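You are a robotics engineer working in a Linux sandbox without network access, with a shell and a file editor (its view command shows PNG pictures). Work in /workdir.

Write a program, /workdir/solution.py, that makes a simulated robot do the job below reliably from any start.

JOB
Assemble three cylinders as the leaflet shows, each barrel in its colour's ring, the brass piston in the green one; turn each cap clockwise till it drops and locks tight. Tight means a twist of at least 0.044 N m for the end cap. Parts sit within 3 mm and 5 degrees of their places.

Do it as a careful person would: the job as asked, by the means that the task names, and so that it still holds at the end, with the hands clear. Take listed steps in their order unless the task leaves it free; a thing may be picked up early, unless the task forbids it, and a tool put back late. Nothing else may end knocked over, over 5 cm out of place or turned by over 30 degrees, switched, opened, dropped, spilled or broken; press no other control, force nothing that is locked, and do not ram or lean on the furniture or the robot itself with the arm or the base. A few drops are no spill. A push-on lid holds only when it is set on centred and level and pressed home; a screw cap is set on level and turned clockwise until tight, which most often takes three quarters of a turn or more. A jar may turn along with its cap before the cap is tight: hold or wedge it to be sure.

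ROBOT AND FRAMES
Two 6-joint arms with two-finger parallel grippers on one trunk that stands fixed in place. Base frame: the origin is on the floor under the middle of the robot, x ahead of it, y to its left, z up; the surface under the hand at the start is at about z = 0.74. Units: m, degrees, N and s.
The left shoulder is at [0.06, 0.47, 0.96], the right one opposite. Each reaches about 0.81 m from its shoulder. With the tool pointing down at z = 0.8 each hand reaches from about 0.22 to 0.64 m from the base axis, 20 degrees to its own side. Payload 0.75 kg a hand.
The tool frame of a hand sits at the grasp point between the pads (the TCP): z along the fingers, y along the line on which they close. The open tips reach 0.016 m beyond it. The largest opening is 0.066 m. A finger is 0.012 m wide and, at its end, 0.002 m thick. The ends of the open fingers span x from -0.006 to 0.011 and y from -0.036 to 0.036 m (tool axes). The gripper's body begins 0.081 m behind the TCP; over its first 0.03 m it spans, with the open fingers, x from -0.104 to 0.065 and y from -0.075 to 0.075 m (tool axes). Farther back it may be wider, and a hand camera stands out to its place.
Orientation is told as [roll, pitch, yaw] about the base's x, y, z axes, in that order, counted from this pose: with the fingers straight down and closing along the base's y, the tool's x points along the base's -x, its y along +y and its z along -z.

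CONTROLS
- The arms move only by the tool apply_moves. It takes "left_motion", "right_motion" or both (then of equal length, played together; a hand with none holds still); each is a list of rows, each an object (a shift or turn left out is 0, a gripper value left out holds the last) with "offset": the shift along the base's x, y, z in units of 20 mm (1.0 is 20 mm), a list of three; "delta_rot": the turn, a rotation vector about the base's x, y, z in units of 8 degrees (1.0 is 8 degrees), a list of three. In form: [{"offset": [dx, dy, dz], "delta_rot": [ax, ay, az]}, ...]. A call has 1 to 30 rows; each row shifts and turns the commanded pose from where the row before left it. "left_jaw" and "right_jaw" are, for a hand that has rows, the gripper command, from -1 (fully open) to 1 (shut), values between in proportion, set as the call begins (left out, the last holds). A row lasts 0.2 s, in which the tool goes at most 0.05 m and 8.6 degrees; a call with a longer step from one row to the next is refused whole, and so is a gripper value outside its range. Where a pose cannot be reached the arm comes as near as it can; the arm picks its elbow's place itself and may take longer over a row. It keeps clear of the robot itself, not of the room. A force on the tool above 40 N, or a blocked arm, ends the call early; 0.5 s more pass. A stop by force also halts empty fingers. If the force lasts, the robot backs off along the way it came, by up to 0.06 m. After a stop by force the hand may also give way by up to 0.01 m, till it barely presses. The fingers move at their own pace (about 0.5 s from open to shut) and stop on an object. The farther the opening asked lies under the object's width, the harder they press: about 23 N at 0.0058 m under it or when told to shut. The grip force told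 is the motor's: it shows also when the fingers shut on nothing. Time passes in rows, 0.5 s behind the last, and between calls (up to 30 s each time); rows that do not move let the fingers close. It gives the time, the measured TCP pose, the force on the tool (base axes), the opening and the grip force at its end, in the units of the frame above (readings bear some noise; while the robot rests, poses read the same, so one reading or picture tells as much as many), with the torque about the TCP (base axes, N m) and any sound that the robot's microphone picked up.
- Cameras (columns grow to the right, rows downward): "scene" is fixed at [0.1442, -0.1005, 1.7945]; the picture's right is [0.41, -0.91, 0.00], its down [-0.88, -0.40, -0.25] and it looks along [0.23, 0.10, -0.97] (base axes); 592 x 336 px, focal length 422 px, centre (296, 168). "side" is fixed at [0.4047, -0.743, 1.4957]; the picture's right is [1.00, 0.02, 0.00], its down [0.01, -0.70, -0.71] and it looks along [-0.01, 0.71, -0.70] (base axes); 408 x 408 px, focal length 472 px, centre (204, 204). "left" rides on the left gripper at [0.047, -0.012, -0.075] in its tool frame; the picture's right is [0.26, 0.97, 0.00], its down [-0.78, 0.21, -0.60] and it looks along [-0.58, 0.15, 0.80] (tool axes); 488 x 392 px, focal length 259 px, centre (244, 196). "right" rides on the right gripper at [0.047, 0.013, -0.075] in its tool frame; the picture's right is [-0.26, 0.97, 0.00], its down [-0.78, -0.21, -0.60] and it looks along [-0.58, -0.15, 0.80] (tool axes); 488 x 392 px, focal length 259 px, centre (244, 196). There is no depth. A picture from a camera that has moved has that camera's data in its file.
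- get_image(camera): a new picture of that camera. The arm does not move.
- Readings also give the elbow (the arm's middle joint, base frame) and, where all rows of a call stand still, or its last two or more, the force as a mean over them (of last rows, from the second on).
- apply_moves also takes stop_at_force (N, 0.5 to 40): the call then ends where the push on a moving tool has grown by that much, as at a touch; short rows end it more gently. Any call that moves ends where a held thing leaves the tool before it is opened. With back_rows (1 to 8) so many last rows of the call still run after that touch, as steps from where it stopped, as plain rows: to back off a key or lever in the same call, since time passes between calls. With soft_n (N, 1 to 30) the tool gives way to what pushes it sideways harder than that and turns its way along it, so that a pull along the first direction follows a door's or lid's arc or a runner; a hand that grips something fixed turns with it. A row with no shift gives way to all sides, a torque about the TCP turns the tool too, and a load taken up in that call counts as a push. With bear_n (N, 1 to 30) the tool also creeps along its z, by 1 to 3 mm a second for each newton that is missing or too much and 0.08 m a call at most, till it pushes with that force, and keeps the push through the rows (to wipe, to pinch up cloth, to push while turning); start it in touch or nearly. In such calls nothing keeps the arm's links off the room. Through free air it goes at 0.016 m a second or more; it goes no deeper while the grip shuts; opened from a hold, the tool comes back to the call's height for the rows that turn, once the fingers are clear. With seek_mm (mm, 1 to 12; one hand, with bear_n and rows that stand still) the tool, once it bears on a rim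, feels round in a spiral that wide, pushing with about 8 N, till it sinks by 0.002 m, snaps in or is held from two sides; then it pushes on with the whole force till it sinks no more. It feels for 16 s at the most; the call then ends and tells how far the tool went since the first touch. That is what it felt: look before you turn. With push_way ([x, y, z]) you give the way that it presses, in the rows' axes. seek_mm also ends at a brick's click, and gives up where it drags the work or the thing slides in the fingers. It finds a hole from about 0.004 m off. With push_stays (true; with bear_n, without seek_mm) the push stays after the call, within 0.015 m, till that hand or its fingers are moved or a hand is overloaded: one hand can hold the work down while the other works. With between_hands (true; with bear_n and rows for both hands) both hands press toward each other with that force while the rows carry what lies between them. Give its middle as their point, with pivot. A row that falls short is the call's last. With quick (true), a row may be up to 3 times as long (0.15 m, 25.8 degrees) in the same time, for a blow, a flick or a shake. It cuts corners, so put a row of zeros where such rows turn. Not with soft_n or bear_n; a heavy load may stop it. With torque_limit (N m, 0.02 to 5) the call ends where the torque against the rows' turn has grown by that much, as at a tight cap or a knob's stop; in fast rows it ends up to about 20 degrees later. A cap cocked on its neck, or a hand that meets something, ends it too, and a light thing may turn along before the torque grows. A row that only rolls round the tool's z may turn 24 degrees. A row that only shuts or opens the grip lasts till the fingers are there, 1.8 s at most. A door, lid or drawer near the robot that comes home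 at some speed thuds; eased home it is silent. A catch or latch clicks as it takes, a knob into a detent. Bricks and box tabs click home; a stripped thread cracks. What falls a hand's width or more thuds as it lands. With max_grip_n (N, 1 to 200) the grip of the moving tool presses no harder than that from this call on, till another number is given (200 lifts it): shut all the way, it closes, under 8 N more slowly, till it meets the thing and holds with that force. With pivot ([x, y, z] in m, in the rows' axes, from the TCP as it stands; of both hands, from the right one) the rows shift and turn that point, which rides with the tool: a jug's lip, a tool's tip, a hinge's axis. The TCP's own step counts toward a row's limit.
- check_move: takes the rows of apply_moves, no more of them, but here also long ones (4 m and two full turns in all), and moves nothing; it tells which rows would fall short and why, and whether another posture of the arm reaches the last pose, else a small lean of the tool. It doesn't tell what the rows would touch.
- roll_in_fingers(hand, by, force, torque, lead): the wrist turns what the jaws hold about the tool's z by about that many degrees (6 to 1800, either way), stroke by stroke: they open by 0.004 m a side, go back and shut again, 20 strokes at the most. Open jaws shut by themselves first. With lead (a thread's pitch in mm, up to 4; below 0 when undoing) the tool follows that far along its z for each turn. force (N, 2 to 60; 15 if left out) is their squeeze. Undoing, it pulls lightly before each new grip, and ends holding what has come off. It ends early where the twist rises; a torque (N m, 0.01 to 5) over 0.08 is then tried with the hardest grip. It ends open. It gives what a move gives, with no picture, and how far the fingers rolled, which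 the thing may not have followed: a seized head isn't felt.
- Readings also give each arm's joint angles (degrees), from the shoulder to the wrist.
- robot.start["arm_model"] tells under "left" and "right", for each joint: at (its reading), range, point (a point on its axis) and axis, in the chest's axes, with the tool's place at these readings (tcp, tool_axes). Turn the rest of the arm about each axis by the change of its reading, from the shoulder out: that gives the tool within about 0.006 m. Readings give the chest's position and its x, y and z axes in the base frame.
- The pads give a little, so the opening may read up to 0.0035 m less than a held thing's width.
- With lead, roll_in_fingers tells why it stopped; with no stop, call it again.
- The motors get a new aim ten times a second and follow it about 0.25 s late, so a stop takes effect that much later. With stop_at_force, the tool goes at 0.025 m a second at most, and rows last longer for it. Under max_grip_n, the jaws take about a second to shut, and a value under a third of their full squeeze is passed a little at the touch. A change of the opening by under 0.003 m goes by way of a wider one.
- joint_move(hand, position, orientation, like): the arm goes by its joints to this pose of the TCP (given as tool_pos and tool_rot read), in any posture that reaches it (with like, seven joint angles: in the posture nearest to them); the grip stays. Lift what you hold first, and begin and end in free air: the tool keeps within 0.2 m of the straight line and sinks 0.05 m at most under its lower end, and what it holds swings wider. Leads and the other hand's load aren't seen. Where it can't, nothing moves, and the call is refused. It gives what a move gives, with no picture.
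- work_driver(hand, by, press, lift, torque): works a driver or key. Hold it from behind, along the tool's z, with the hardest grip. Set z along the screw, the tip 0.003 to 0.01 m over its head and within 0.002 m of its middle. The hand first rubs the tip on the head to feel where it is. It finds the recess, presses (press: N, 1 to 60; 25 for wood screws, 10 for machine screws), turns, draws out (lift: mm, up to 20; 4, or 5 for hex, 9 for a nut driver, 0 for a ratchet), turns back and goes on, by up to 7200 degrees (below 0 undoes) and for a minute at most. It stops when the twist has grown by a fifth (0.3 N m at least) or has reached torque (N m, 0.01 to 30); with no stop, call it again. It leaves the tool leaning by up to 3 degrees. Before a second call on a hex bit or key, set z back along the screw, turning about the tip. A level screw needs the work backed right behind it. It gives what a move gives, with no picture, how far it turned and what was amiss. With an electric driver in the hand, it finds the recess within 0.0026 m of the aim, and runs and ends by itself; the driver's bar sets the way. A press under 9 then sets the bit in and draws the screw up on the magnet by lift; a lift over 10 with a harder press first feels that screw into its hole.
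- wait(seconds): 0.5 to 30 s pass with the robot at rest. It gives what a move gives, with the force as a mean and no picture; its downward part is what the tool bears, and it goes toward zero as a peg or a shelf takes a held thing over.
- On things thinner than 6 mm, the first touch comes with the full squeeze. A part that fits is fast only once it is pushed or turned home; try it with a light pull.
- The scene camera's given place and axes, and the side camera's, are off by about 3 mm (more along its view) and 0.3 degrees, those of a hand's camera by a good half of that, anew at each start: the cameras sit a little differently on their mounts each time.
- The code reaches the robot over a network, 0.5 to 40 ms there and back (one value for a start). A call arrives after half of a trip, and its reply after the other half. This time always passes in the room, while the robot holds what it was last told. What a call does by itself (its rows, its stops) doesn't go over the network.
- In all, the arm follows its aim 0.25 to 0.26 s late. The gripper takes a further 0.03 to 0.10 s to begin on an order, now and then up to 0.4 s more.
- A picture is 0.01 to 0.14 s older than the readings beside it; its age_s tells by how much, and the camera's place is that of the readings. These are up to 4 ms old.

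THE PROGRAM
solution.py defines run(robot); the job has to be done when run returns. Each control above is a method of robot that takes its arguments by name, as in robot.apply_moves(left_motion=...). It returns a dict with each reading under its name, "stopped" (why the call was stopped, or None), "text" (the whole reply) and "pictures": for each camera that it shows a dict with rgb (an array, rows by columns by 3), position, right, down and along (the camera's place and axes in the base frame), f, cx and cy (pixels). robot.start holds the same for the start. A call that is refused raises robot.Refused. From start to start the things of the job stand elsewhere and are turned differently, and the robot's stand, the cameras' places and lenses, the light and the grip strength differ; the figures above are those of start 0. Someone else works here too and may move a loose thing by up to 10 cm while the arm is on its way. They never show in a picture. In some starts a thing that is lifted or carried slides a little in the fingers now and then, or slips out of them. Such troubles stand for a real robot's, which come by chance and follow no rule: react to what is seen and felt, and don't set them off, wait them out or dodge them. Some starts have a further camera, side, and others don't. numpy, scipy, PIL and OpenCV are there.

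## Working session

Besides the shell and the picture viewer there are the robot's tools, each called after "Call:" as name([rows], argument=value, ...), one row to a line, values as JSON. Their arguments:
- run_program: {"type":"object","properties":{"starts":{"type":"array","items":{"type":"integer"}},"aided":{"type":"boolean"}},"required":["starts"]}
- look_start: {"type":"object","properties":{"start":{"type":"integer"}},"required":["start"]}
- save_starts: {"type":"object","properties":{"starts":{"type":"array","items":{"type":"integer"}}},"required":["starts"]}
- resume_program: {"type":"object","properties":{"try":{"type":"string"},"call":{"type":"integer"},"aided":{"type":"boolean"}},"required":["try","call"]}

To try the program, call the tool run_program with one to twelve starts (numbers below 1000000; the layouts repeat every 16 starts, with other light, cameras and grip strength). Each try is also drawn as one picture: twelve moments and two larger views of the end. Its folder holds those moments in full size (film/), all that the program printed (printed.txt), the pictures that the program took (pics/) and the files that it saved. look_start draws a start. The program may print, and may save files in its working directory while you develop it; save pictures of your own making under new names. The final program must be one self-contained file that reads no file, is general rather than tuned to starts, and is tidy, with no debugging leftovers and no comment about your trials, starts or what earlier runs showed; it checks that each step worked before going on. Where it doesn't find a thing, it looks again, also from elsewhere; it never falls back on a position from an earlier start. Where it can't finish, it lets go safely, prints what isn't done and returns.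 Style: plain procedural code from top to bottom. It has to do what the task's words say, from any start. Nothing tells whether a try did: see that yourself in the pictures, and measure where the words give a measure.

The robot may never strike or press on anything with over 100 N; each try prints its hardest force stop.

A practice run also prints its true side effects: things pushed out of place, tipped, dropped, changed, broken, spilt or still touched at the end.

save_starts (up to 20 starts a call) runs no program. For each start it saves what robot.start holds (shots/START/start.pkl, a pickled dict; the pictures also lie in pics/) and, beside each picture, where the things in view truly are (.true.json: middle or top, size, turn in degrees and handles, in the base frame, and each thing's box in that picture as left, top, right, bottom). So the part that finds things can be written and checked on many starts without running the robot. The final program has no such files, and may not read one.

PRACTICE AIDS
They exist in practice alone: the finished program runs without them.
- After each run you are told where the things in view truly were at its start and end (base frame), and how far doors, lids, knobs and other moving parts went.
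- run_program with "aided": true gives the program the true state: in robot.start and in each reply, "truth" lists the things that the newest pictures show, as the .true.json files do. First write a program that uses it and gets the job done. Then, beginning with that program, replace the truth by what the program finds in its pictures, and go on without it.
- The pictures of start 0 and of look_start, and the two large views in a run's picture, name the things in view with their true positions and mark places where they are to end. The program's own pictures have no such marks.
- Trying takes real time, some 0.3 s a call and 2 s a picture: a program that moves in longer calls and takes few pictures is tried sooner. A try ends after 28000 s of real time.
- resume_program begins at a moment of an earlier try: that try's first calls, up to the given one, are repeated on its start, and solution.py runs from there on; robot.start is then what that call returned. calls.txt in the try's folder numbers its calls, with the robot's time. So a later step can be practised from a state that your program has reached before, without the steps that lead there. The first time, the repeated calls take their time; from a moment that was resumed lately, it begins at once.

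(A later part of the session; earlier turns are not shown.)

```bash
cd /workdir; cat lib/g_handle.py lib/h_run.py
```

```text
# ---------------------------------------------------------------- picking up and setting down

# For each sort of part, in millimetres: the fingertips' height on it, its width there, and the grip in newtons.
GRIPS = {"barrel": (14, 39.2, 200), "piston": (13.5, 7, 200), "spring": (9.5, 14.7, 8), "cap": (3.5, 39.2, 200)}
# In millimetres above the jig's plate: the mouth that a part enters, and the seat on which it ends.
MOUTHS = {"barrel": 7.8, "piston": 23.4, "spring": 23.4, "cap": 25}
SEATS = {"barrel": 0, "piston": 2.5, "spring": 7, "cap": 21}
# The tilt of the hand at which each sort is handled best.
BEST_TILTS = {"barrel": -20 * DEG, "piston": -20 * DEG, "spring": -25 * DEG, "cap": 5 * DEG}
TIPS = np.array([(10, 0, 16.4), (-1.2, 0, 16.6)]) * MM
RELAY_COST = 4.0
SLIDES = np.array([0, 3, 6, 9]) * MM


def sort_of(kind):
    return kind.split()[-1]


def open_width(kind):
    return (GRIPS[sort_of(kind)][1] + 13) * MM


def grip_pose(kind, pose, yaw, tilt):
    """The hand's pose for gripping a part that has this pose."""
    hand = hand_pose(np.zeros(3), yaw, tilt)
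    height = GRIPS[sort_of(kind)][0] * MM - carry(hand, TIPS)[:, 2].min()
    return frame(carry(pose, (0, 0, height))) @ hand


def grip_costs(world, kind, pose):
    """How awkward it is to hold a part at this pose, for each arm, tilt and yaw."""
    boxes = obstacles(world, but=pose[:3, 3])
    return np.array([[[strain(arm, grip_pose(kind, pose, yaw, tilt), open_width(kind), boxes)
                       + 3 * (tilt - BEST_TILTS[sort_of(kind)]) ** 2
                       for yaw in YAWS] for tilt in TILTS] for arm in world["arms"]])


def plan_grip(world, part, seat):
    """For each arm, tilt and yaw: the cost of bringing the part to its seat, and whether one grip will do."""
    take, give = grip_costs(world, part["kind"], part["pose"]), grip_costs(world, part["kind"], seat)
    relayed = give.min() + RELAY_COST * (1 + 2 * world["relays"])
    if part.get("lugs known"):
        turn = round((bearing(part["pose"][:, 0]) - bearing(seat[:, 0])) / YAWS[1])
        give = np.min([np.roll(give, turn + k * len(YAWS) // 3, 2) for k in range(3)], 0)
    else:
        give = np.broadcast_to(give.min(2, keepdims=True), give.shape)
    return take + np.minimum(give, relayed), give < relayed


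def lose(world, part):
    forget(world, part)
    world["lost at"] = part["pose"][:3, 3]
    raise RuntimeError(f"the {part['kind']} is not where it was")


def read_lugs(world, cap):
    view = look_at(world, world["arms"], carry(cap["pose"], (0, 0, 16 * MM)), 0.03, tilts=np.array([30, 35, 40]) * DEG,
                   best_tilt=40 * DEG)
    if not view or not examine(view, cap, 15 * MM):
        lose(world, cap)
    cap.update({"pose": turned_to_lug(view, cap["pose"]), "lugs known": True})
    dbg("  lug error", phase_error(cap["pose"], "cap", 60))  #D
    note("lugs", view=slim(view), fits=[("cap", cap["pose"])])  #D


def approach(world, part, seat):
    """Brings a hand over the part; gives the arm, the grip's yaw and tilt, and whether that grip reaches the seat."""
    chosen = None
    for _ in range(3):
        costs, direct = plan_grip(world, part, seat)
        if chosen is not None and costs[chosen] < costs.min() + 1.5:
            break
        if costs.min() >= HOPELESS:
            lose(world, part)
        chosen = np.unravel_index(costs.argmin(), costs.shape)
        arm, tilt, yaw = world["arms"][chosen[0]], TILTS[chosen[1]], YAWS[chosen[2]]
        dbg(" plan", part["kind"], part["pose"][:3, 3] / MM, arm["hand"], "tilt", tilt / DEG, "yaw", yaw / DEG, "cost", costs.min(), direct[chosen])  #D
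        travel(world, arm, raised(grip_pose(part["kind"], part["pose"], yaw, tilt), 0.04), FULL_OPENING)
        view = look(world, arm)
        there = examine(view, part, 15 * MM)
        if not there:
            forget(world, part)
        note_parts(world, view)
        if not there:
            lose(world, part)
    return arm, yaw, tilt, direct[chosen]


def pick_up(world, arm, part, yaw, tilt):
    """Grips the part that the hand hovers over, and lifts it."""
    kind = part["kind"]
    tips, width, force = GRIPS[sort_of(kind)]
    above = SIZES[kind][1] + (6 - tips) * MM
    glide(arm, raised(grip_pose(kind, part["pose"], yaw, tilt), above), **jaw_order(arm, open_width(kind)))
    if not examine(hand_view(arm), part, 4 * MM):
        lose(world, part)
    goal = grip_pose(kind, part["pose"], yaw, tilt)
    settle(arm, raised(goal, above), across=1.5 * MM, upward=3 * MM)
    glide(arm, goal, pace=3 * MM)
    settle(arm, goal, upward=(0.7 if kind == "cap" else 1.3) * MM, tries=10)
    dbg("  at grip", step_between(goal, true_pose(arm)) / np.repeat([MM, DEG], 3))  #D
    set_jaws(arm, 0, force, rows=8)
    dbg("  closed", arm["opening"] / MM)  #D
    if abs(arm["opening"] / MM - width) > 2.5:
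        raise RuntimeError(f"the fingers have missed the {kind}")
    forget(world, part)
    pose = invert(true_pose(arm)) @ part["pose"]
    squared = nudged(pose, np.r_[0, -pose[1, 3], 0, np.cross(pose[:3, 2], pose[:3, 2] * (1, 0, 1))])
    arm["held"] = dict(part, pose=squared, gripped=squared)
    glide(arm, raised(goal, 0.03))
    check_hold(hand_view(arm))


def is_holding(arm):
    return arm["held"] is not None and abs(arm["opening"] / MM - GRIPS[sort_of(arm["held"]["kind"])][1]) < 3


def check_hold(view):
    """Refits the pose of the part in the fingers, but for its spin."""
    arm, kind, gripped = view["arm"], view["held"]["kind"], view["held"]["gripped"]
    if not is_holding(arm):
        raise RuntimeError(f"the {kind} has slipped")
    spread = (1.5, 0.1 + depth_spread(kind) / 2, depth_spread(kind), depth_spread(kind), 4, depth_spread(kind))
    fits = [locate(dict(view, camera=arm["mount"]), kind, gripped @ frame((0, 0, -slide)), (5 * MM, 0), spread)
            for slide in SLIDES]
    pose, score = fits[np.argmax([fit[1] for fit in fits] - 0.06 * (SLIDES > 0))]
    dbg("  slides", np.array([fit[1] for fit in fits]))  #D
    if score > 0.35:
        view["held"]["pose"] = nudged(gripped, np.r_[(pose - gripped)[:3, 3], np.cross(gripped[:3, 2], pose[:3, 2])])
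    dbg("  held", score, step_between(gripped, view["held"]["pose"]) / np.repeat([MM, DEG], 3), "lean", lean(view["tool"] @ pose) / DEG, tru(view["tool"] @ pose, kind))  #D
    note("held", view=slim(view), fits=[(kind, view["tool"] @ pose)])  #D


def holding_pose(arm, target, height=0.0):
    """The pose of the hand that has the held part at this height over the target."""
    return raised(target @ invert(arm["held"]["pose"]), height)


def easiest(world, arm, targets, turns=YAWS):
    """Of these poses for the held part, each spun by any of the turns, the least awkward one."""
    boxes = obstacles(world, but=targets[0][:3, 3])
    return min((target @ frame(axes=rot_z(turn)) for target in targets for turn in turns), key=lambda target: (
        strain(arm, holding_pose(arm, target), arm["opening"], boxes) + detour(arm, holding_pose(arm, target))))


def let_go(arm):
    """Stops bearing down, opens the fingers a little, and rises clear."""
    drive(arm, [arm["q"]], rest=0)
    set_jaws(arm, arm["opening"] + 8 * MM, rows=5)
    arm["held"] = None
    glide(arm, raised(true_pose(arm), 0.035), pace=5 * MM)


def free_spot(world, arms):
    """A place on the bare mat that these arms reach with ease."""
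    room = cv2.distanceTransform(np.uint8(world["mat"] > 0), cv2.DIST_L2, 3)[::6, ::6].ravel() * CELL
    places, boxes = FIELD[::6, ::6].reshape(-1, 3), obstacles(world)
    room = np.minimum(room + 0.03, [gap(place[None], boxes[boxes[:, 6] > TABLE]) for place in places])
    stretch = np.max([abs(length(places[:, :2] - SHOULDER[arm["hand"]][:2]) - 0.45) for arm in arms], 0)
    return places[np.argmin(stretch + 3 * np.maximum(0.07 - room, 0) + 0.3 * length(places - world["jig"][:3, 3]))]


def set_down(world, arm, arms):
    """Stands the held part on the mat, where these arms reach it."""
    target = easiest(world, arm, [frame(free_spot(world, arms))])
    dbg(" set down", target[:3, 3] / MM)  #D
    travel(world, arm, holding_pose(arm, target, 0.02))
    check_hold(look(world, arm))
    glide(arm, holding_pose(arm, target, 8 * MM), pace=4 * MM)
    lower(arm, np.r_[foot(arm)[:2], TABLE], 6 * MM)
    world["loose"].append({"kind": arm["held"]["kind"], "pose": frame(foot(arm)), "score": 1.0, "range": 0.3})
    let_go(arm)


# ---------------------------------------------------------------- fitting parts

# How a part is led in: its cant in degrees, and how deep it must go in millimetres.
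ENTRIES = {"barrel": (0, 4.5), "piston": (12, 7), "spring": (4, 5.5), "cap": (0, 2.8)}
SINK = 1.3 * MM


def foot(arm):
    """Where the middle of the held part's underside is."""
    return carry(true_pose(arm), arm["held"]["pose"][:3, 3])


def lower(arm, place, depth, sway=np.zeros(3), patience=0):
    """Lowers the held part's foot to a place and on by a depth, with a light push; tells whether it got so deep.

    While the part stands on something, it is rubbed to and fro and urged aside by sway, for patience steps.
    """
    first, sunk, rubs, aside, unloaded = true_pose(arm), 0.5 * MM, 0, np.zeros(3), [1.0]
    trail = []  #D
    for _ in range(30 + patience):
        start, before = foot(arm), aside
        spare = np.median(unloaded) + (5 if start[2] > place[2] + 2.5 * MM else 1.8) - arm["push"]
        if sunk >= 0.5 * MM:
            unloaded.append(arm["push"])
        elif spare < 0:
            rubs += 1
            aside = rubs * sway + (0.6 + 0.1 * rubs) * MM * rot_z(2.6 * rubs)[:, 0]
        if start[2] <= place[2] - depth or rubs > patience or length((place - start)[:2]) > 6 * MM:
            break
        miss = 0.35 * (place + before - start) + aside - before
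        miss = np.r_[miss[:2], -np.clip(sunk, 0, SINK), 0, 0, step_between(true_pose(arm), first)[5]]
        turns = joint_step(arm, miss, arm["held"]["pose"][:3, 3], np.array([0, 1, 0, 1, 1, 1]))
        turns[1] = -SINK * np.clip((spare + 1) / 2.5, 0.01, 1) / jacobian(arm["q"])[2, 1]
        trim(arm, turns)
        sunk = start[2] - foot(arm)[2]
        trail.append(np.r_[(foot(arm) - place) @ outward(arm, place) / MM, rubs])  #D
    note("lower", trail=np.array(trail), kind=arm["held"]["kind"], place=place)  #D
    dbg("  lower", len(trail), (foot(arm) - place + (0, 0, depth)) / MM, rubs, tru(frame(foot(arm)), arm["held"]["kind"]))  #D
    return foot(arm)[2] <= place[2] - depth


def fitted_part(world, ring, sort):
    return next((part for part in world["fitted"] if part["ring"] == ring and sort_of(part["kind"]) == sort), None)


def axis_seen(world, view, ring):
    """The pose of a ring, or of the barrel in it, as a close view shows it; and how sure the match is."""
    blockers = blockers_in(world, view)
    jig, score = locate(view, "jig", world["jig"] if view["jig"] is None else view["jig"], 3 * MM,
                        (2, 2, 1, 0.3, 0.3, 0.3), blockers)
    barrel = fitted_part(world, ring, "barrel")
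    if barrel is None:
        return ring_pose(jig, ring), score
    others = [blocker for blocker in blockers if blocker[1] is not barrel["pose"]]
    pose, share = locate(view, barrel["kind"], ring_pose(jig, ring), 1.5 * MM, (1, 1, 0.3, 0.1, 0.1, 0.01), others)
    return (pose, max(score, share)) if share > 0.3 else (ring_pose(jig, ring), score)


def sight_mouth(world, arm, ring, mouth, height):
    """Holds the part over the mouth and looks at both; gives the mouth's pose as it is seen."""
    glide(arm, holding_pose(arm, mouth, height), pace=4 * MM)
    view = look(world, arm)
    check_hold(view)
    axis, score = axis_seen(world, view, ring)
    place = carry(axis, (0, 0, MOUTHS[sort_of(arm["held"]["kind"])] * MM))
    dbg("  axis", score, (place - mouth[:3, 3]) / MM)  #D
    note("axis", view=slim(view), fits=[(ring + " barrel", axis)])  #D
    return frame(place, mouth[:3, :3]) if score > 0.5 else mouth


def insert(world, arm, ring, seat):
    """Brings the held part into its ring or barrel, and lets it go there.

    A canted part lands with its low edge inside the mouth, and that edge leads it in.
    """
    sort = sort_of(arm["held"]["kind"])
    cant, depth = ENTRIES[sort]
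    turn = np.r_[0, 0, 0, cant * DEG * outward(arm, seat[:3, 3])[:, 1]]
    mouth = easiest(world, arm, [nudged(seat, turn), nudged(seat, -turn)], YAWS[::12 if sort == "cap" else 1])
    travel(world, arm, holding_pose(arm, mouth, 0.022))
    mouth = sight_mouth(world, arm, ring, mouth, 0.02)
    for attempt in range(4):
        mouth = sight_mouth(world, arm, ring, mouth, 9 * MM)
        sway = 2.5 * MM * mouth[:3, 2] * (1, 1, 0)
        target = frame(0.2 * MM * attempt * rot_z(2.4 * attempt)[:, 0] - 2 * sway) @ mouth
        settle(arm, holding_pose(arm, target, 8 * MM), upward=3 * MM, point=arm["held"]["pose"][:3, 3])
        if lower(arm, target[:3, 3], depth * MM, sway, patience=12 * (sort != "cap")) or sort == "cap":
            return let_go(arm)
    glide(arm, holding_pose(arm, mouth, 0.02), pace=4 * MM)
    raise RuntimeError(f"the {sort} does not go in")


def check_seated(world, arm, kind, ring):
    """Looks whether a part sits in its place, and notes it as fitted if it does."""
    sort = sort_of(kind)
    view = look_at(world, [arm], carry(ring_pose(world["jig"], ring), (0, 0, 0.025)), 0.03)
    axis, score = axis_seen(world, view, ring)
    seat = raised(axis, SEATS[sort] * MM)
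    pose, score = locate(view, kind, seat, 1 * MM, (0.5, 0.5, 0.3, 0.5, 0.5, 0.01), blockers_in(world, view))
    dbg(" SEATED", kind, ring, score, step_between(seat, pose)[:3] / MM, tru(seat, kind))  #D
    note("seated", view=slim(view), fits=[(kind, pose)], ring=ring)  #D
    world["fitted"].append({"kind": kind, "ring": ring, "pose": raised(ring_pose(world["jig"], ring), SEATS[sort] * MM)})
    if sort != "cap":
        view2 = look_at(world, [arm], carry(ring_pose(world["jig"], ring), (0, 0, 0.025)), 0.03, best_tilt=10 * DEG)  #D
        note("oblique", view=slim(view2), fits=[(ring + " barrel", axis_seen(world, view2, ring)[0])], ring=ring, sort=sort)  #D
        fitted_part(world, ring, "barrel")["pose"][:3, :3] = rot_z(bearing(turned_to_gap(view, axis)[:, 0]))
        dbg("  gap error", phase_error(fitted_part(world, ring, "barrel")["pose"], ring + " barrel", 110))  #D


def fit_part(world, kind, ring):
    """Moves one part of this kind: into its place if one grip will do, or else to where the next grip can."""
    if not loose_parts(world, kind):
        search(world, kind)
    barrel = fitted_part(world, ring, "barrel")
    seat = raised(barrel["pose"] if barrel else ring_pose(world["jig"], ring), MOUTHS[sort_of(kind)] * MM)
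    part = min(loose_parts(world, kind),
               key=lambda part: plan_grip(world, part, seat)[0].min() + 60 * max(0.65 - part["score"], 0))
    if kind == "cap":
        read_lugs(world, part)
    arm, yaw, tilt, direct = approach(world, part, seat)
    pick_up(world, arm, part, yaw, tilt)
    if direct:
        insert(world, arm, ring, seat)
        check_seated(world, arm, kind, ring)
    else:
        nearest = min(world["arms"], key=lambda other: length(seat[:3, 3] - SHOULDER[other["hand"]]))
        set_down(world, arm, [arm, nearest])
        world["relays"] += 1


# ---------------------------------------------------------------- locking the caps

PRESS = 20.0
PRESS_OPENING = 25 * MM
STROKE = np.arange(0, 91, 10) * DEG


def press_pose(top, yaw, tilt):
    """The pose in which both fingertips stand on a cap, on either side of its middle."""
    hand = hand_pose(np.zeros(3), yaw, tilt)
    tips = carry(hand, TIPS)
    return frame(top - tips[tips[:, 2] < tips[:, 2].min() + 0.5 * MM].mean(0)) @ hand


def plan_stroke(world, top):
    """The arm, first yaw and tilt that suit best for turning a cap clockwise."""
    boxes = obstacles(world, but=top)
    costs = np.array([[[strain(arm, press_pose(top, yaw, tilt), PRESS_OPENING, boxes) + 3 * abs(tilt)
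                        for yaw in YAWS] for tilt in TILTS] for arm in world["arms"]])
    costs = np.max([np.roll(costs, k, 2) for k in range(len(STROKE))], 0)
    arm, tilt, yaw = np.unravel_index(costs.argmin(), costs.shape)
    dbg(" stroke", arm, TILTS[tilt] / DEG, YAWS[yaw] / DEG, costs.min())  #D
    return world["arms"][arm], YAWS[yaw], TILTS[tilt]


def stroke(arm, poses, push):
    """Turns the hand through these poses; gives the twist about the vertical on the way to each."""
    twists = []
    for pose in poses[1:]:
        drive(arm, np.linspace(arm["aim"], joints_for(arm, pose), 4)[1:], rest=0, push=push)
        twists.append(arm["reply"][arm["hand"] + "_torque"][2])
    return np.array(twists)


def turn_cap(world, cap, strokes):
    """Turns a cap clockwise under the fingertips, whose push also holds its barrel; gives the last stroke's twist."""
    top = carry(cap["pose"], (0, 0, SIZES["cap"][1]))
    arm, yaw, tilt = plan_stroke(world, top)
    above = [raised(press_pose(top, yaw - turn, tilt), 0.02) for turn in STROKE]
    travel(world, arm, above[0], PRESS_OPENING)
    idle = stroke(arm, above, 0)
    for _ in range(strokes):
        drive(arm, [joints_for(arm, pose) for pose in above[::-1]])
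        view = look(world, arm)
        pose, score = locate(view, "cap", cap["pose"], 3 * MM, (2, 2, 2, 0.5, 0.5, 0.01))
        note("lock", view=slim(view), fits=[("cap", pose)])  #D
        poses = [press_pose(carry(pose, (0, 0, SIZES["cap"][1])), yaw - turn, tilt) for turn in STROKE]
        glide(arm, raised(poses[0], 5 * MM), pace=5 * MM)
        settle(arm, raised(poses[0], 5 * MM))
        glide(arm, poses[0], pace=2 * MM)
        drive(arm, [arm["aim"]] * 5, push=np.linspace(2, PRESS, 5))
        twist = stroke(arm, poses, PRESS) - idle
        dbg("  twist", twist, step_between(poses[-1], true_pose(arm))[:3] / MM, arm["push"], tru(pose, "cap"), tru(pose, cap["ring"] + " barrel"))  #D
        drive(arm, [arm["aim"]] * 4, rest=0, push=np.linspace(PRESS, 0, 4))
        glide(arm, raised(poses[-1], 0.02), pace=4 * MM)
    return np.median(twist)


def cap_offset(world, cap):
    """Looks at a cap; gives its barrel's pose, and the shift and turn that lead from the cap's seat to the cap."""
    view = look_at(world, world["arms"], cap["pose"][:3, 3], 0.03, best_tilt=0)
    axis = axis_seen(world, view, cap["ring"])[0]
    seat = raised(axis, SEATS["cap"] * MM)
    pose, score = max((locate(view, "cap", raised(seat, height), 5 * MM, (2, 2, 2, 5, 5, 0.01))
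                       for height in (0, 4 * MM)), key=lambda fit: fit[1])
    dbg("  cap", score, step_between(seat, pose) / np.repeat([MM, DEG], 3), tru(pose, "cap"), tru(pose, cap["ring"] + " barrel"))  #D
    note("cap", view=slim(view), fits=[("cap", pose), (cap["ring"] + " barrel", axis)])  #D
    return axis, step_between(seat, pose)


def nudge_cap(world, axis, way):
    """Slides a cap that is caught on its barrel's rim the given way, by closing the fingers gently round the barrel's axis."""
    pose = frame(carry(axis, (0, 0, 23 * MM)) + 0.7 * MM * way / length(way))
    costs = grip_costs(world, "cap", pose) + 20 * np.cos(YAWS - bearing(way)) ** 2
    arm, tilt, yaw = np.unravel_index(costs.argmin(), costs.shape)
    arm, goal = world["arms"][arm], grip_pose("cap", pose, YAWS[yaw], TILTS[tilt])
    travel(world, arm, raised(goal, 0.015), open_width("cap"))
    ring = min(RINGS, key=lambda ring: length(ring_pose(world["jig"], ring)[:3, 3] - axis[:3, 3]))
    goal = frame(axis_seen(world, look(world, arm), ring)[0][:3, 3] - axis[:3, 3]) @ goal
    glide(arm, goal, pace=3 * MM)
    settle(arm, goal, across=0.6 * MM, upward=0.8 * MM)
    set_jaws(arm, 0, 3, rows=8)
    dbg("NOTE n")  #D
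    let_go(arm)


def lock_cap(world, ring):
    """Gets a cap to drop into its barrel, and turns it until it is tight."""
    cap, twist = fitted_part(world, ring, "cap"), 0.0
    for attempt in range(1, 9):
        axis, offset = cap_offset(world, cap)
        if offset[2] < 1.2 * MM and twist > 0.06:
            cap["tight"] = True
            dbg(" LOCKED", ring, tru(axis, "cap"), tru(axis, ring + " barrel"))  #D
            return
        if offset[2] < 2.2 * MM:
            twist = turn_cap(world, cap, 2)
        elif attempt % 4:
            nudge_cap(world, axis, np.cross(offset[3:], (0, 0, 0.02)) - offset[:3] * (1, 1, 0))
        else:
            turn_cap(world, cap, 1)
    raise RuntimeError("the cap does not lock")


# ---------------------------------------------------------------- the job

STEPS = ([(ring + " barrel", ring) for ring in RINGS]
         + [("brass piston" if ring == "green" else "red piston", ring) for ring in RINGS]
         + [(kind, ring) for kind in ("spring", "cap") for ring in RINGS])
ATTEMPTS = 5


def is_done(world, kind, ring):
    part = fitted_part(world, ring, sort_of(kind))
    return part is not None and (kind != "cap" or "tight" in part)


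def steps_left(world):
    return [step for step in STEPS if not is_done(world, *step)]


def free_hands(world):
    """Sets down what a hand still holds, and lifts both hands clear of the work."""
    for arm in world["arms"]:
        if is_holding(arm):
            set_down(world, arm, [arm])
        elif not arm["parked"]:
            if arm["held"] is not None:
                world["lost at"] = foot(arm)
            let_go(arm)


def do_step(world, kind, ring):
    world["relays"], trouble = 0, None
    for _ in range(ATTEMPTS):
        dbg("STEP", kind, ring)  #D
        try:
            if trouble:
                free_hands(world)
            trouble = None
            if fitted_part(world, ring, sort_of(kind)) is None:
                fit_part(world, kind, ring)
            else:
                lock_cap(world, ring)
        except (RuntimeError, world["robot"].Refused) as error:
            dbg("TROUBLE", error)  #D
            trouble = error
        if is_done(world, kind, ring):
            return
    raise RuntimeError(f"the {kind} for the {ring} ring could not be fitted")


def run(robot):
    world = {"robot": robot, "arms": [new_arm(robot, hand) for hand in SIDES], "jig": None, "leaflet": None,
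             "mat": np.zeros(FIELD.shape[:2]), "stand": [], "loose": [], "fitted": []}
    try:
        survey(world)
        world["lost at"] = world["jig"][:3, 3]
        for kind, ring in STEPS:
            do_step(world, kind, ring)
    except (RuntimeError, robot.Refused) as trouble:
        print("Stopped:", trouble)
    for arm in world["arms"]:
        park(world, arm)
    for kind, ring in steps_left(world):
        print(f"Not done: the {kind} for the {ring} ring")
```

```bash
cd /workdir; cat lib/c_see.py
```

```text
# ---------------------------------------------------------------- shapes

def circle(radius, z, y=0.0, count=None):
    """Points of a level circle, each followed by its tangent."""
    angle = np.linspace(0, 2 * np.pi, count or int(np.clip(radius * 4, 12, 64)), endpoint=False)
    c, s = np.cos(angle), np.sin(angle)
    return np.column_stack([radius * c * MM, (y + radius * s) * MM, np.full_like(c, z * MM), -s, c, 0 * c])


def segment(start, end, count):
    way = np.subtract(end, start)
    points = start + (np.arange(count)[:, None] + 0.5) / count * way
    return np.hstack([points * MM, np.tile(way / length(way), (count, 1))])


def make_shape(edges, tubes=(), walls=()):
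    """A shape from millimetres: its edges, the solid tubes (y, outer, inner, bottom, top) that hide
    what lies behind them, and the round walls (radius, bottom, top) whose outlines show."""
    return {"edges": np.vstack(edges), "tubes": np.reshape(tubes, (-1, 5)) * MM, "walls": list(walls)}


def barrel_shape(bore):
    rims = [(20, 0), (20, 25), (12.55, 23.4), (bore, 23.4)]
    return make_shape([circle(*rim) for rim in rims],
                      [(0, 20, 17.7, 0, 25), (0, 12.55, bore, 0, 23.4), (0, 20, -1, 0, 3)], [(20, 0, 25)])


def piston_shape(disc):
    rims = [(disc, 0), (disc, 4.2), (3.75, 22), (1.5, 22)]
    return make_shape([circle(radius, z, count=int(8 * radius)) for radius, z in rims],
                      [(0, disc, -1, 0, 4.2), (0, 3.75, -1, 0, 22)], [(disc, 0, 4.2), (3.75, 4.2, 22)])


def jig_shape():
    edges, tubes = [], []
    for y in (-81, 0, 81):
        edges += [circle(27.2, 7.8, y), circle(27.2, 0, y), circle(20.7, 6.45, y), circle(20.7, 0, y)]
        tubes += [(y, 27.2, 22.05, -1, 7.8), (y, 27.2, 20.7, -1, 6.45)]
    for side in (-1, 1):
        edges += [segment((40 * side, -126, 0), (40 * side, 126, 0), 50),
                  segment((-40, 126 * side, 0), (40, 126 * side, 0), 16)]
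    return make_shape(edges, tubes)


SHAPES = {
    "jig": jig_shape(),
    "yellow barrel": barrel_shape(10.5), "green barrel": barrel_shape(8.5), "white barrel": barrel_shape(10.5),
    "red piston": piston_shape(10), "brass piston": piston_shape(8),
    "spring": make_shape([circle(7.5, 0), circle(7.5, 16)], [(0, 7.7, 6.3, 0, 16)], [(7.5, 0, 16)]),
    "cap": make_shape([circle(20.27, 5), circle(20.27, 8), circle(5, 8)], [(0, 20.27, 5, 5, 8)]),
}
COIL = np.array([(7 * np.cos(9 * np.pi * t), 7 * np.sin(9 * np.pi * t), 0.8 + 14.4 * t)
                 for t in np.linspace(0, 1, 91)]) * MM
PLATE, STAND = 14 * MM, 20 * MM
RING_PITCH = 81 * MM
RINGS = {"yellow": 1, "green": 0, "white": -1}
# Radius and height of each kind of part.
SIZES = {kind: (shape["tubes"][:, 1].max(), shape["tubes"][:, 4].max()) for kind, shape in SHAPES.items()}
# Half the depth, half the width and the height of the leaflet, which stands like a tent.
LEAFLET = np.array([96.5, 210, 265]) * MM
# One finger in the tool frame, in millimetres, with y counted outward from its pad.
FINGER_EDGES = [((0, 0, 16.6), (5, 0, 16.1), 10), ((-1.3, 0.1, 14.8), (-21, 5.64, -40), 40),
                ((9.9, 4.15, 12), (16.2, 18.8, -20), 30)]
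FINGER_CORNERS = np.array([(9.5, 0, 16.3), (-1.2, 0, 16.6), (9.5, 2.6, 16.3), (-1.2, 2.6, 16.6), (-21, 5.6, -40),
                           (18.8, 6, -37), (19.5, 26.6, -37), (-21, 27, -40), (-28, 6, -60), (-28, 30, -60)])
KNUCKLE_CORNERS = np.array([(18.8, 6, -36), (19.5, 27, -36), (27, 5.5, -45), (27, 27, -44), (-28, 6, -60),
                            (-28, 30, -60), (27, 5.5, -62), (27, 30, -62)])


def ring_pose(jig, ring):
    return jig @ frame((0, RINGS[ring] * RING_PITCH, 0))


def on_finger(points, side, opening):
    return (np.asarray(points) + (0, opening / 2 / MM, 0)) * (1, side, 1)


def outline(shape, eye):
    """The edges of a shape and the outlines of its walls, seen from a place in its own frame."""
    pieces = [shape["edges"]]
    for radius, bottom, top in shape["walls"]:
        if length(eye[:2]) > 1.5 * radius * MM:
            for side in (-1, 1):
                angle = np.arctan2(eye[1], eye[0]) + side * np.arccos(radius * MM / length(eye[:2]))
                x, y = radius * np.cos(angle), radius * np.sin(angle)
                count = int((top - bottom) * length(eye[:2]) / length(eye) / 1.5) + 1
                pieces.append(segment((x, y, bottom), (x, y, top), count))
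    return np.vstack(pieces)


def hidden(points, eye, tubes):
    """Which points lie behind one of the tubes, seen from the eye."""
    skin = 0.12 * MM
    ray = eye - points
    rise = np.where(abs(ray[:, 2]) < 1e-9, 1e-9, ray[:, 2])
    a = (ray[:, :2] ** 2).sum(1) + 1e-15
    behind = np.zeros(len(points), bool)
    for y, outer, inner, bottom, top in tubes:
        start = points[:, :2] - (0, y)
        b, c = (start * ray[:, :2]).sum(1), (start ** 2).sum(1)
        enter, leave = np.sort(np.clip((np.array([[bottom + skin], [top - skin]]) - points[:, 2]) / rise, 0, 1), 0)
        nearest, first, last = (a * t * t + 2 * b * t + c for t in (np.clip(-b / a, enter, leave), enter, leave))
        behind |= (leave > enter) & (nearest < (outer - skin) ** 2) & (np.sqrt(np.maximum(first, last)) > inner + skin)
    return behind


# ---------------------------------------------------------------- pictures

def camera_pose(picture):
    axes = np.column_stack([picture["right"], picture["down"], picture["along"]])
    return frame(picture["position"], Rotation.from_matrix(axes).as_matrix())


def make_view(picture, camera):
    image = cv2.GaussianBlur(picture["rgb"].astype(np.float32), (0, 0), 0.6)
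    clear = np.zeros(image.shape[:2], np.float32)
    clear[4:-4, 4:-4] = 1
    return {"image": image, "clear": clear, "camera": camera, "f": picture["f"],
            "middle": np.array([picture["cx"], picture["cy"]]) - 0.5}


def project(view, points):
    local = carry(invert(view["camera"]), points)
    return local[..., :2] / np.maximum(local[..., 2:], 2 * MM) * view["f"] + view["middle"]


def sample(image, pixels):
    """The image's values at pixel places of any array shape; zero outside it."""
    flat = pixels.reshape(-1, 2).astype(np.float32)
    padded = np.vstack([flat, np.zeros((1024 - len(flat) % 1024, 2), np.float32)]).reshape(-1, 1024, 2)
    values = cv2.remap(image, padded, None, cv2.INTER_LINEAR).reshape((-1,) + image.shape[2:])
    return values[:len(flat)].reshape(pixels.shape[:-1] + image.shape[2:])


def hand_view(arm):
    """A new picture from the hand, with the fingers masked out."""
    picture = arm["robot"].get_image(camera=arm["hand"])["pictures"][arm["hand"]]
    tool = true_pose(arm)
    view = dict(make_view(picture, tool @ arm["mount"]), tool=tool, arm=arm, q=arm["q"], held=arm["held"])
    view.update(call=len(_LOG), opening=arm["opening"])  #D
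    for side, corners in itertools.product((-1, 1), (FINGER_CORNERS, KNUCKLE_CORNERS)):
        pixels = project(view, carry(tool, on_finger(corners, side, arm["opening"]) * MM))
        hull = cv2.convexHull(np.round(pixels).astype(np.int32))
        cv2.fillConvexPoly(view["clear"], hull, 0)
        cv2.polylines(view["clear"], [hull], True, 0, 7)
    return view


def visible_edges(view, shape, pose, blockers=()):
    """The outline points that a view should show: in the base frame, in pixels, and their normals."""
    eye = view["camera"][:3, 3]
    edges = outline(shape, carry(invert(pose), eye))
    points = carry(pose, edges[:, :3])
    pixels = project(view, points)
    along = project(view, carry(pose, edges[:, :3] + 0.1 * MM * edges[:, 3:])) - pixels
    normals = along[:, ::-1] * (1, -1) / (length(along)[:, None] + 1e-12)
    shown = sample(view["clear"], pixels) > 0.99
    for other, place in [(shape, pose), *blockers]:
        shown &= ~hidden(carry(invert(place), points), carry(invert(place), eye), other["tubes"])
    return points[shown], pixels[shown], normals[shown]


def edge_map(view):
    """Strength of the picture's edges, from 0 to 1, times the cosine and sine of their doubled angle."""
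    if view.get("edges") is None:
        dx, dy = (cv2.Sobel(view["image"], cv2.CV_32F, *order, scale=1 / 8) for order in ((1, 0), (0, 1)))
        doubled = np.dstack([(dx * dx - dy * dy).sum(2), 2 * (dx * dy).sum(2)])
        strength = np.sqrt(length(doubled))[..., None] + 1e-6
        view["edges"] = (doubled / (strength * (strength + 6))).astype(np.float32)
    return view["edges"]


def edge_match(view, pixels, normals):
    """How well the picture's edges agree with these, from -1 to 1 at each pixel."""
    doubled = np.stack([normals[..., 0] ** 2 - normals[..., 1] ** 2, 2 * normals[..., 0] * normals[..., 1]], -1)
    return (sample(edge_map(view), pixels) * doubled).sum(-1) * sample(view["clear"], pixels)


def level_shifts(reach, pitch):
    """A grid of level shifts; the reach is one number, or one for x and one for y."""
    counts = (np.broadcast_to(reach, 2) / pitch).astype(int)
    return grid(*[np.arange(-count, count + 1) * pitch for count in counts], [0])


def sweep(view, shape, pose, reach, blockers=()):
    """The pose, shifted on the level by up to reach, at which the shape's outline matches best."""
    points, _, normals = visible_edges(view, shape, pose, blockers)
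    shifts = level_shifts(reach, 1.5 * length(pose[:3, 3] - view["camera"][:3, 3]) / view["f"])
    score = edge_match(view, project(view, points + shifts[:, None]), normals).sum(1)
    return frame(shifts[np.argmax(score - length(shifts))]) @ pose


def edges_near(view, pixels, normals, reach):
    """For each pixel, the distance along its normal to the likeliest edge within reach, or nan."""
    steps = np.arange(-reach - 1, reach + 1.01, 0.5)
    line = pixels[:, None] + steps[:, None] * normals[:, None]
    aside = (normals[:, ::-1] * (1, -1))[:, None]
    profile = sum(sample(view["image"], line + k * aside) for k in (-1, 0, 1)) / 3
    slope = length(profile[:, 2:] - profile[:, :-2])
    before, here, after = slope[:, :-2], slope[:, 1:-1], slope[:, 2:]
    peak = (here > before) & (here >= after) & (here > 4) & (sample(view["clear"], line[:, 2:-2]) > 0.5)
    offsets = steps[2:-2] + 0.25 * (before - after) / np.minimum(before - 2 * here + after, -1e-6)
    merit = peak * here * np.exp(-0.5 * (steps[2:-2] / (0.6 * reach)) ** 2)
    return np.where(peak.any(1), offsets[np.arange(len(pixels)), merit.argmax(1)], np.nan)


def pixel_slopes(view, points, normals, pivot):
    """Movement of each point along its normal in the picture, for a shift and a turn about the pivot."""
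    local = carry(invert(view["camera"]), points)
    depth = local[:, 2:]
    way = np.hstack([normals, -(normals * local[:, :2]).sum(1, keepdims=True) / depth]) * view["f"] / depth
    way = way @ view["camera"][:3, :3].T
    return np.hstack([way, np.cross(points - pivot, way)])


def fit_shape(view, shape, pose, spread, blockers=(), reaches=(4, 3, 2, 2)):
    """Fits a pose to the picture's edges; spread tells how far it may shift (mm) and turn (degrees).

    Gives the pose, the share of the outline that was found, and the information matrix of the fit.
    """
    prior = np.diag(1 / (np.array(spread) * np.repeat([MM, DEG], 3)) ** 2)
    total, share, information = np.zeros(6), 0.0, np.zeros((6, 6))
    for reach in reaches:
        current = nudged(pose, total)
        points, pixels, normals = visible_edges(view, shape, current, blockers)
        if len(points) < 12:
            return pose, 0.0, np.zeros((6, 6))
        offsets = edges_near(view, pixels, normals, reach)
        found = np.isfinite(offsets)
        slopes = pixel_slopes(view, points[found], normals[found], current[:3, 3])
        target = offsets[found] + slopes @ total
        for scale in np.linspace(reach / 2, reach / 5, 6):
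            weight = 1 / (1 + ((target - slopes @ total) / scale) ** 2)
            information = slopes.T @ (slopes * weight[:, None])
            total = np.linalg.solve(information + prior, slopes.T @ (weight * target))
        share = np.sum(abs(target - slopes @ total) < 0.7) / len(points)
    return nudged(pose, total), share, information


def darkness(view, size):
    """How much darker each pixel is than its surroundings, for things thinner than size pixels."""
    if size not in view:
        bright = view["image"] @ np.float32([0.15, 0.35, 0.5])
        disc = cv2.getStructuringElement(cv2.MORPH_ELLIPSE, (size, size))
        around = cv2.morphologyEx(bright, cv2.MORPH_CLOSE, disc)
        view[size] = (around - bright) / (around + 12) * view["clear"]
    return view[size]


def coil_match(view, pose):
    """Correlation between the dark lines in the picture and a spring drawn at this pose."""
    middle = carry(pose, (0, 0, 8 * MM))
    scale = view["f"] * MM / max(carry(invert(view["camera"]), middle)[2], 0.05)
    half = int(14 * scale) + 2
    corner = np.round(project(view, middle)).astype(int) - half
    window = np.s_[corner[1]:corner[1] + 2 * half, corner[0]:corner[0] + 2 * half]
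    clear = view["clear"][window] > 0
    if corner.min() < 0 or clear.shape != (2 * half, 2 * half) or clear.mean() < 0.4:
        return 0.0
    drawn = np.zeros((6 * half, 6 * half), np.uint8)
    wire = np.round(((project(view, carry(pose, COIL)) - corner) * 3 + 1) * 16).astype(np.int32)
    cv2.polylines(drawn, [wire], False, 255, max(1, round(3 * scale - 1)), cv2.LINE_AA, 4)
    drawn = cv2.resize(drawn, clear.shape, interpolation=cv2.INTER_AREA).astype(np.float32)
    a, b = cv2.GaussianBlur(drawn, (0, 0), 0.9)[clear], darkness(view, 4 * int(1.5 * scale) + 5)[window][clear]
    return float(np.mean((a - a.mean()) * b) / ((a.std() + 1) * np.hypot(b.std(), 0.02)))


def fit_spring(view, pose, spread, reach):
    """Fits a spring's pose within reach of a guess; gives the pose and how well it matches."""
    scale = view["f"] * MM / length(pose[:3, 3] - view["camera"][:3, 3])
    shifts = level_shifts(reach, 1.2 * MM / scale)
    guesses = []
    for angle in np.arange(0, 360, 45) * DEG:
        turned = pose @ frame(axes=rot_z(angle))
        dark = sample(darkness(view, 4 * int(1.5 * scale) + 5), project(view, carry(turned, COIL) + shifts[:, None]))
        guesses.append(frame(shifts[np.sqrt(dark).mean(1).argmax()]) @ turned)
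    guess = max(guesses, key=lambda p: coil_match(view, p)) @ frame((0, 0, 8 * MM))
    spread = np.r_[np.array(spread) * np.repeat([MM, DEG], 3), 10]

    def placed(x):
        return nudged(guess, x[:6]) @ frame((0, 0, -8 * MM), rot_z(x[6]))

    def merit(x):
        return coil_match(view, placed(x)) - 0.004 * np.sum((x / spread) ** 2)

    ray = guess[:3, 3] - view["camera"][:3, 3]
    moves = np.vstack([np.diag(np.minimum(spread, [0.6 * MM] * 3 + [4 * DEG] * 3 + [25 * DEG])),
                       np.r_[2 * MM * ray / length(ray), np.zeros(4)]])
    best = np.zeros(7)
    for size in (1, 1, 1, 1, 0.5, 0.5, 0.5, 0.25, 0.25):
        for move in moves * size:
            best = max((best, best + move, best - move), key=merit)
    return placed(best), coil_match(view, placed(best))


def locate(view, kind, pose, reach, spread, blockers=()):
    """A part's pose near a guess, and how sure the match is, from 0 to 1."""
    if kind == "spring":
        return fit_spring(view, pose, spread, reach)
    if "piston" in kind:
        view = dict(view, image=100 * np.dstack([tint(view).real, tint(view).imag]), edges=None)
    return fit_shape(view, SHAPES[kind], sweep(view, SHAPES[kind], pose, reach, blockers), spread, blockers)[:2]


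# ---------------------------------------------------------------- calibration

def calibrate_camera(arm):
    """Finds how the camera sits on its mount from the edges of the open fingers."""
    edges = [segment(on_finger(start, side, arm["opening"]), on_finger(end, side, arm["opening"]), count)
             for side in (-1, 1) for start, end, count in FINGER_EDGES]
    picture = arm["robot"].get_image(camera=arm["hand"])["pictures"][arm["hand"]]
    view = make_view(picture, arm["mount"])
    points, _, normals = visible_edges(view, make_shape(edges), frame())
    shifts = grid(*[np.arange(-5, 5.1, 0.5) * MM] * 3)
    score = edge_match(view, project(view, points[::3] + shifts[:, None]), normals[::3]).sum(1)
    fingers, share, _ = fit_shape(view, make_shape(edges), frame(shifts[score.argmax()]), (2, 2, 2, 0.02, 0.02, 0.02))
    if share > 0.6:
        arm.update({"mount": invert(fingers) @ arm["mount"], "camera known": True})


def learn_errors(arm, view, jig, seen, information):
    """Refits the arm's errors to all its sightings of the jig; the newest count most."""
    tool = jig @ invert(seen) @ view["tool"]
    to_jig = np.eye(6)
    to_jig[:3, 3:] = np.cross(jig[:3, 3] - tool[:3, 3], np.eye(3))
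    scatter = np.linalg.inv(to_jig.T @ information @ to_jig + np.eye(6))
    arm["sightings"].append((view["q"], tool, scatter + np.diag(np.repeat([0.7 * MM, 0.25 * DEG], 3) ** 2)))
    for _ in range(2):
        normal, pull = np.diag(ERROR_SPREAD ** -2.0), -arm["errors"] / ERROR_SPREAD ** 2
        for q, pose, spread in arm["sightings"][-40:]:
            joints = jacobian(q + joint_error(arm, q))
            slopes = np.hstack([joints, -joints * jacobian(q)[2], np.eye(6)[:, :3]])
            weighted = slopes.T @ np.linalg.inv(spread)
            normal += weighted @ slopes
            pull += weighted @ step_between(true_pose(arm, q), pose)
        arm["errors"] = arm["errors"] + np.linalg.solve(normal, pull)
```

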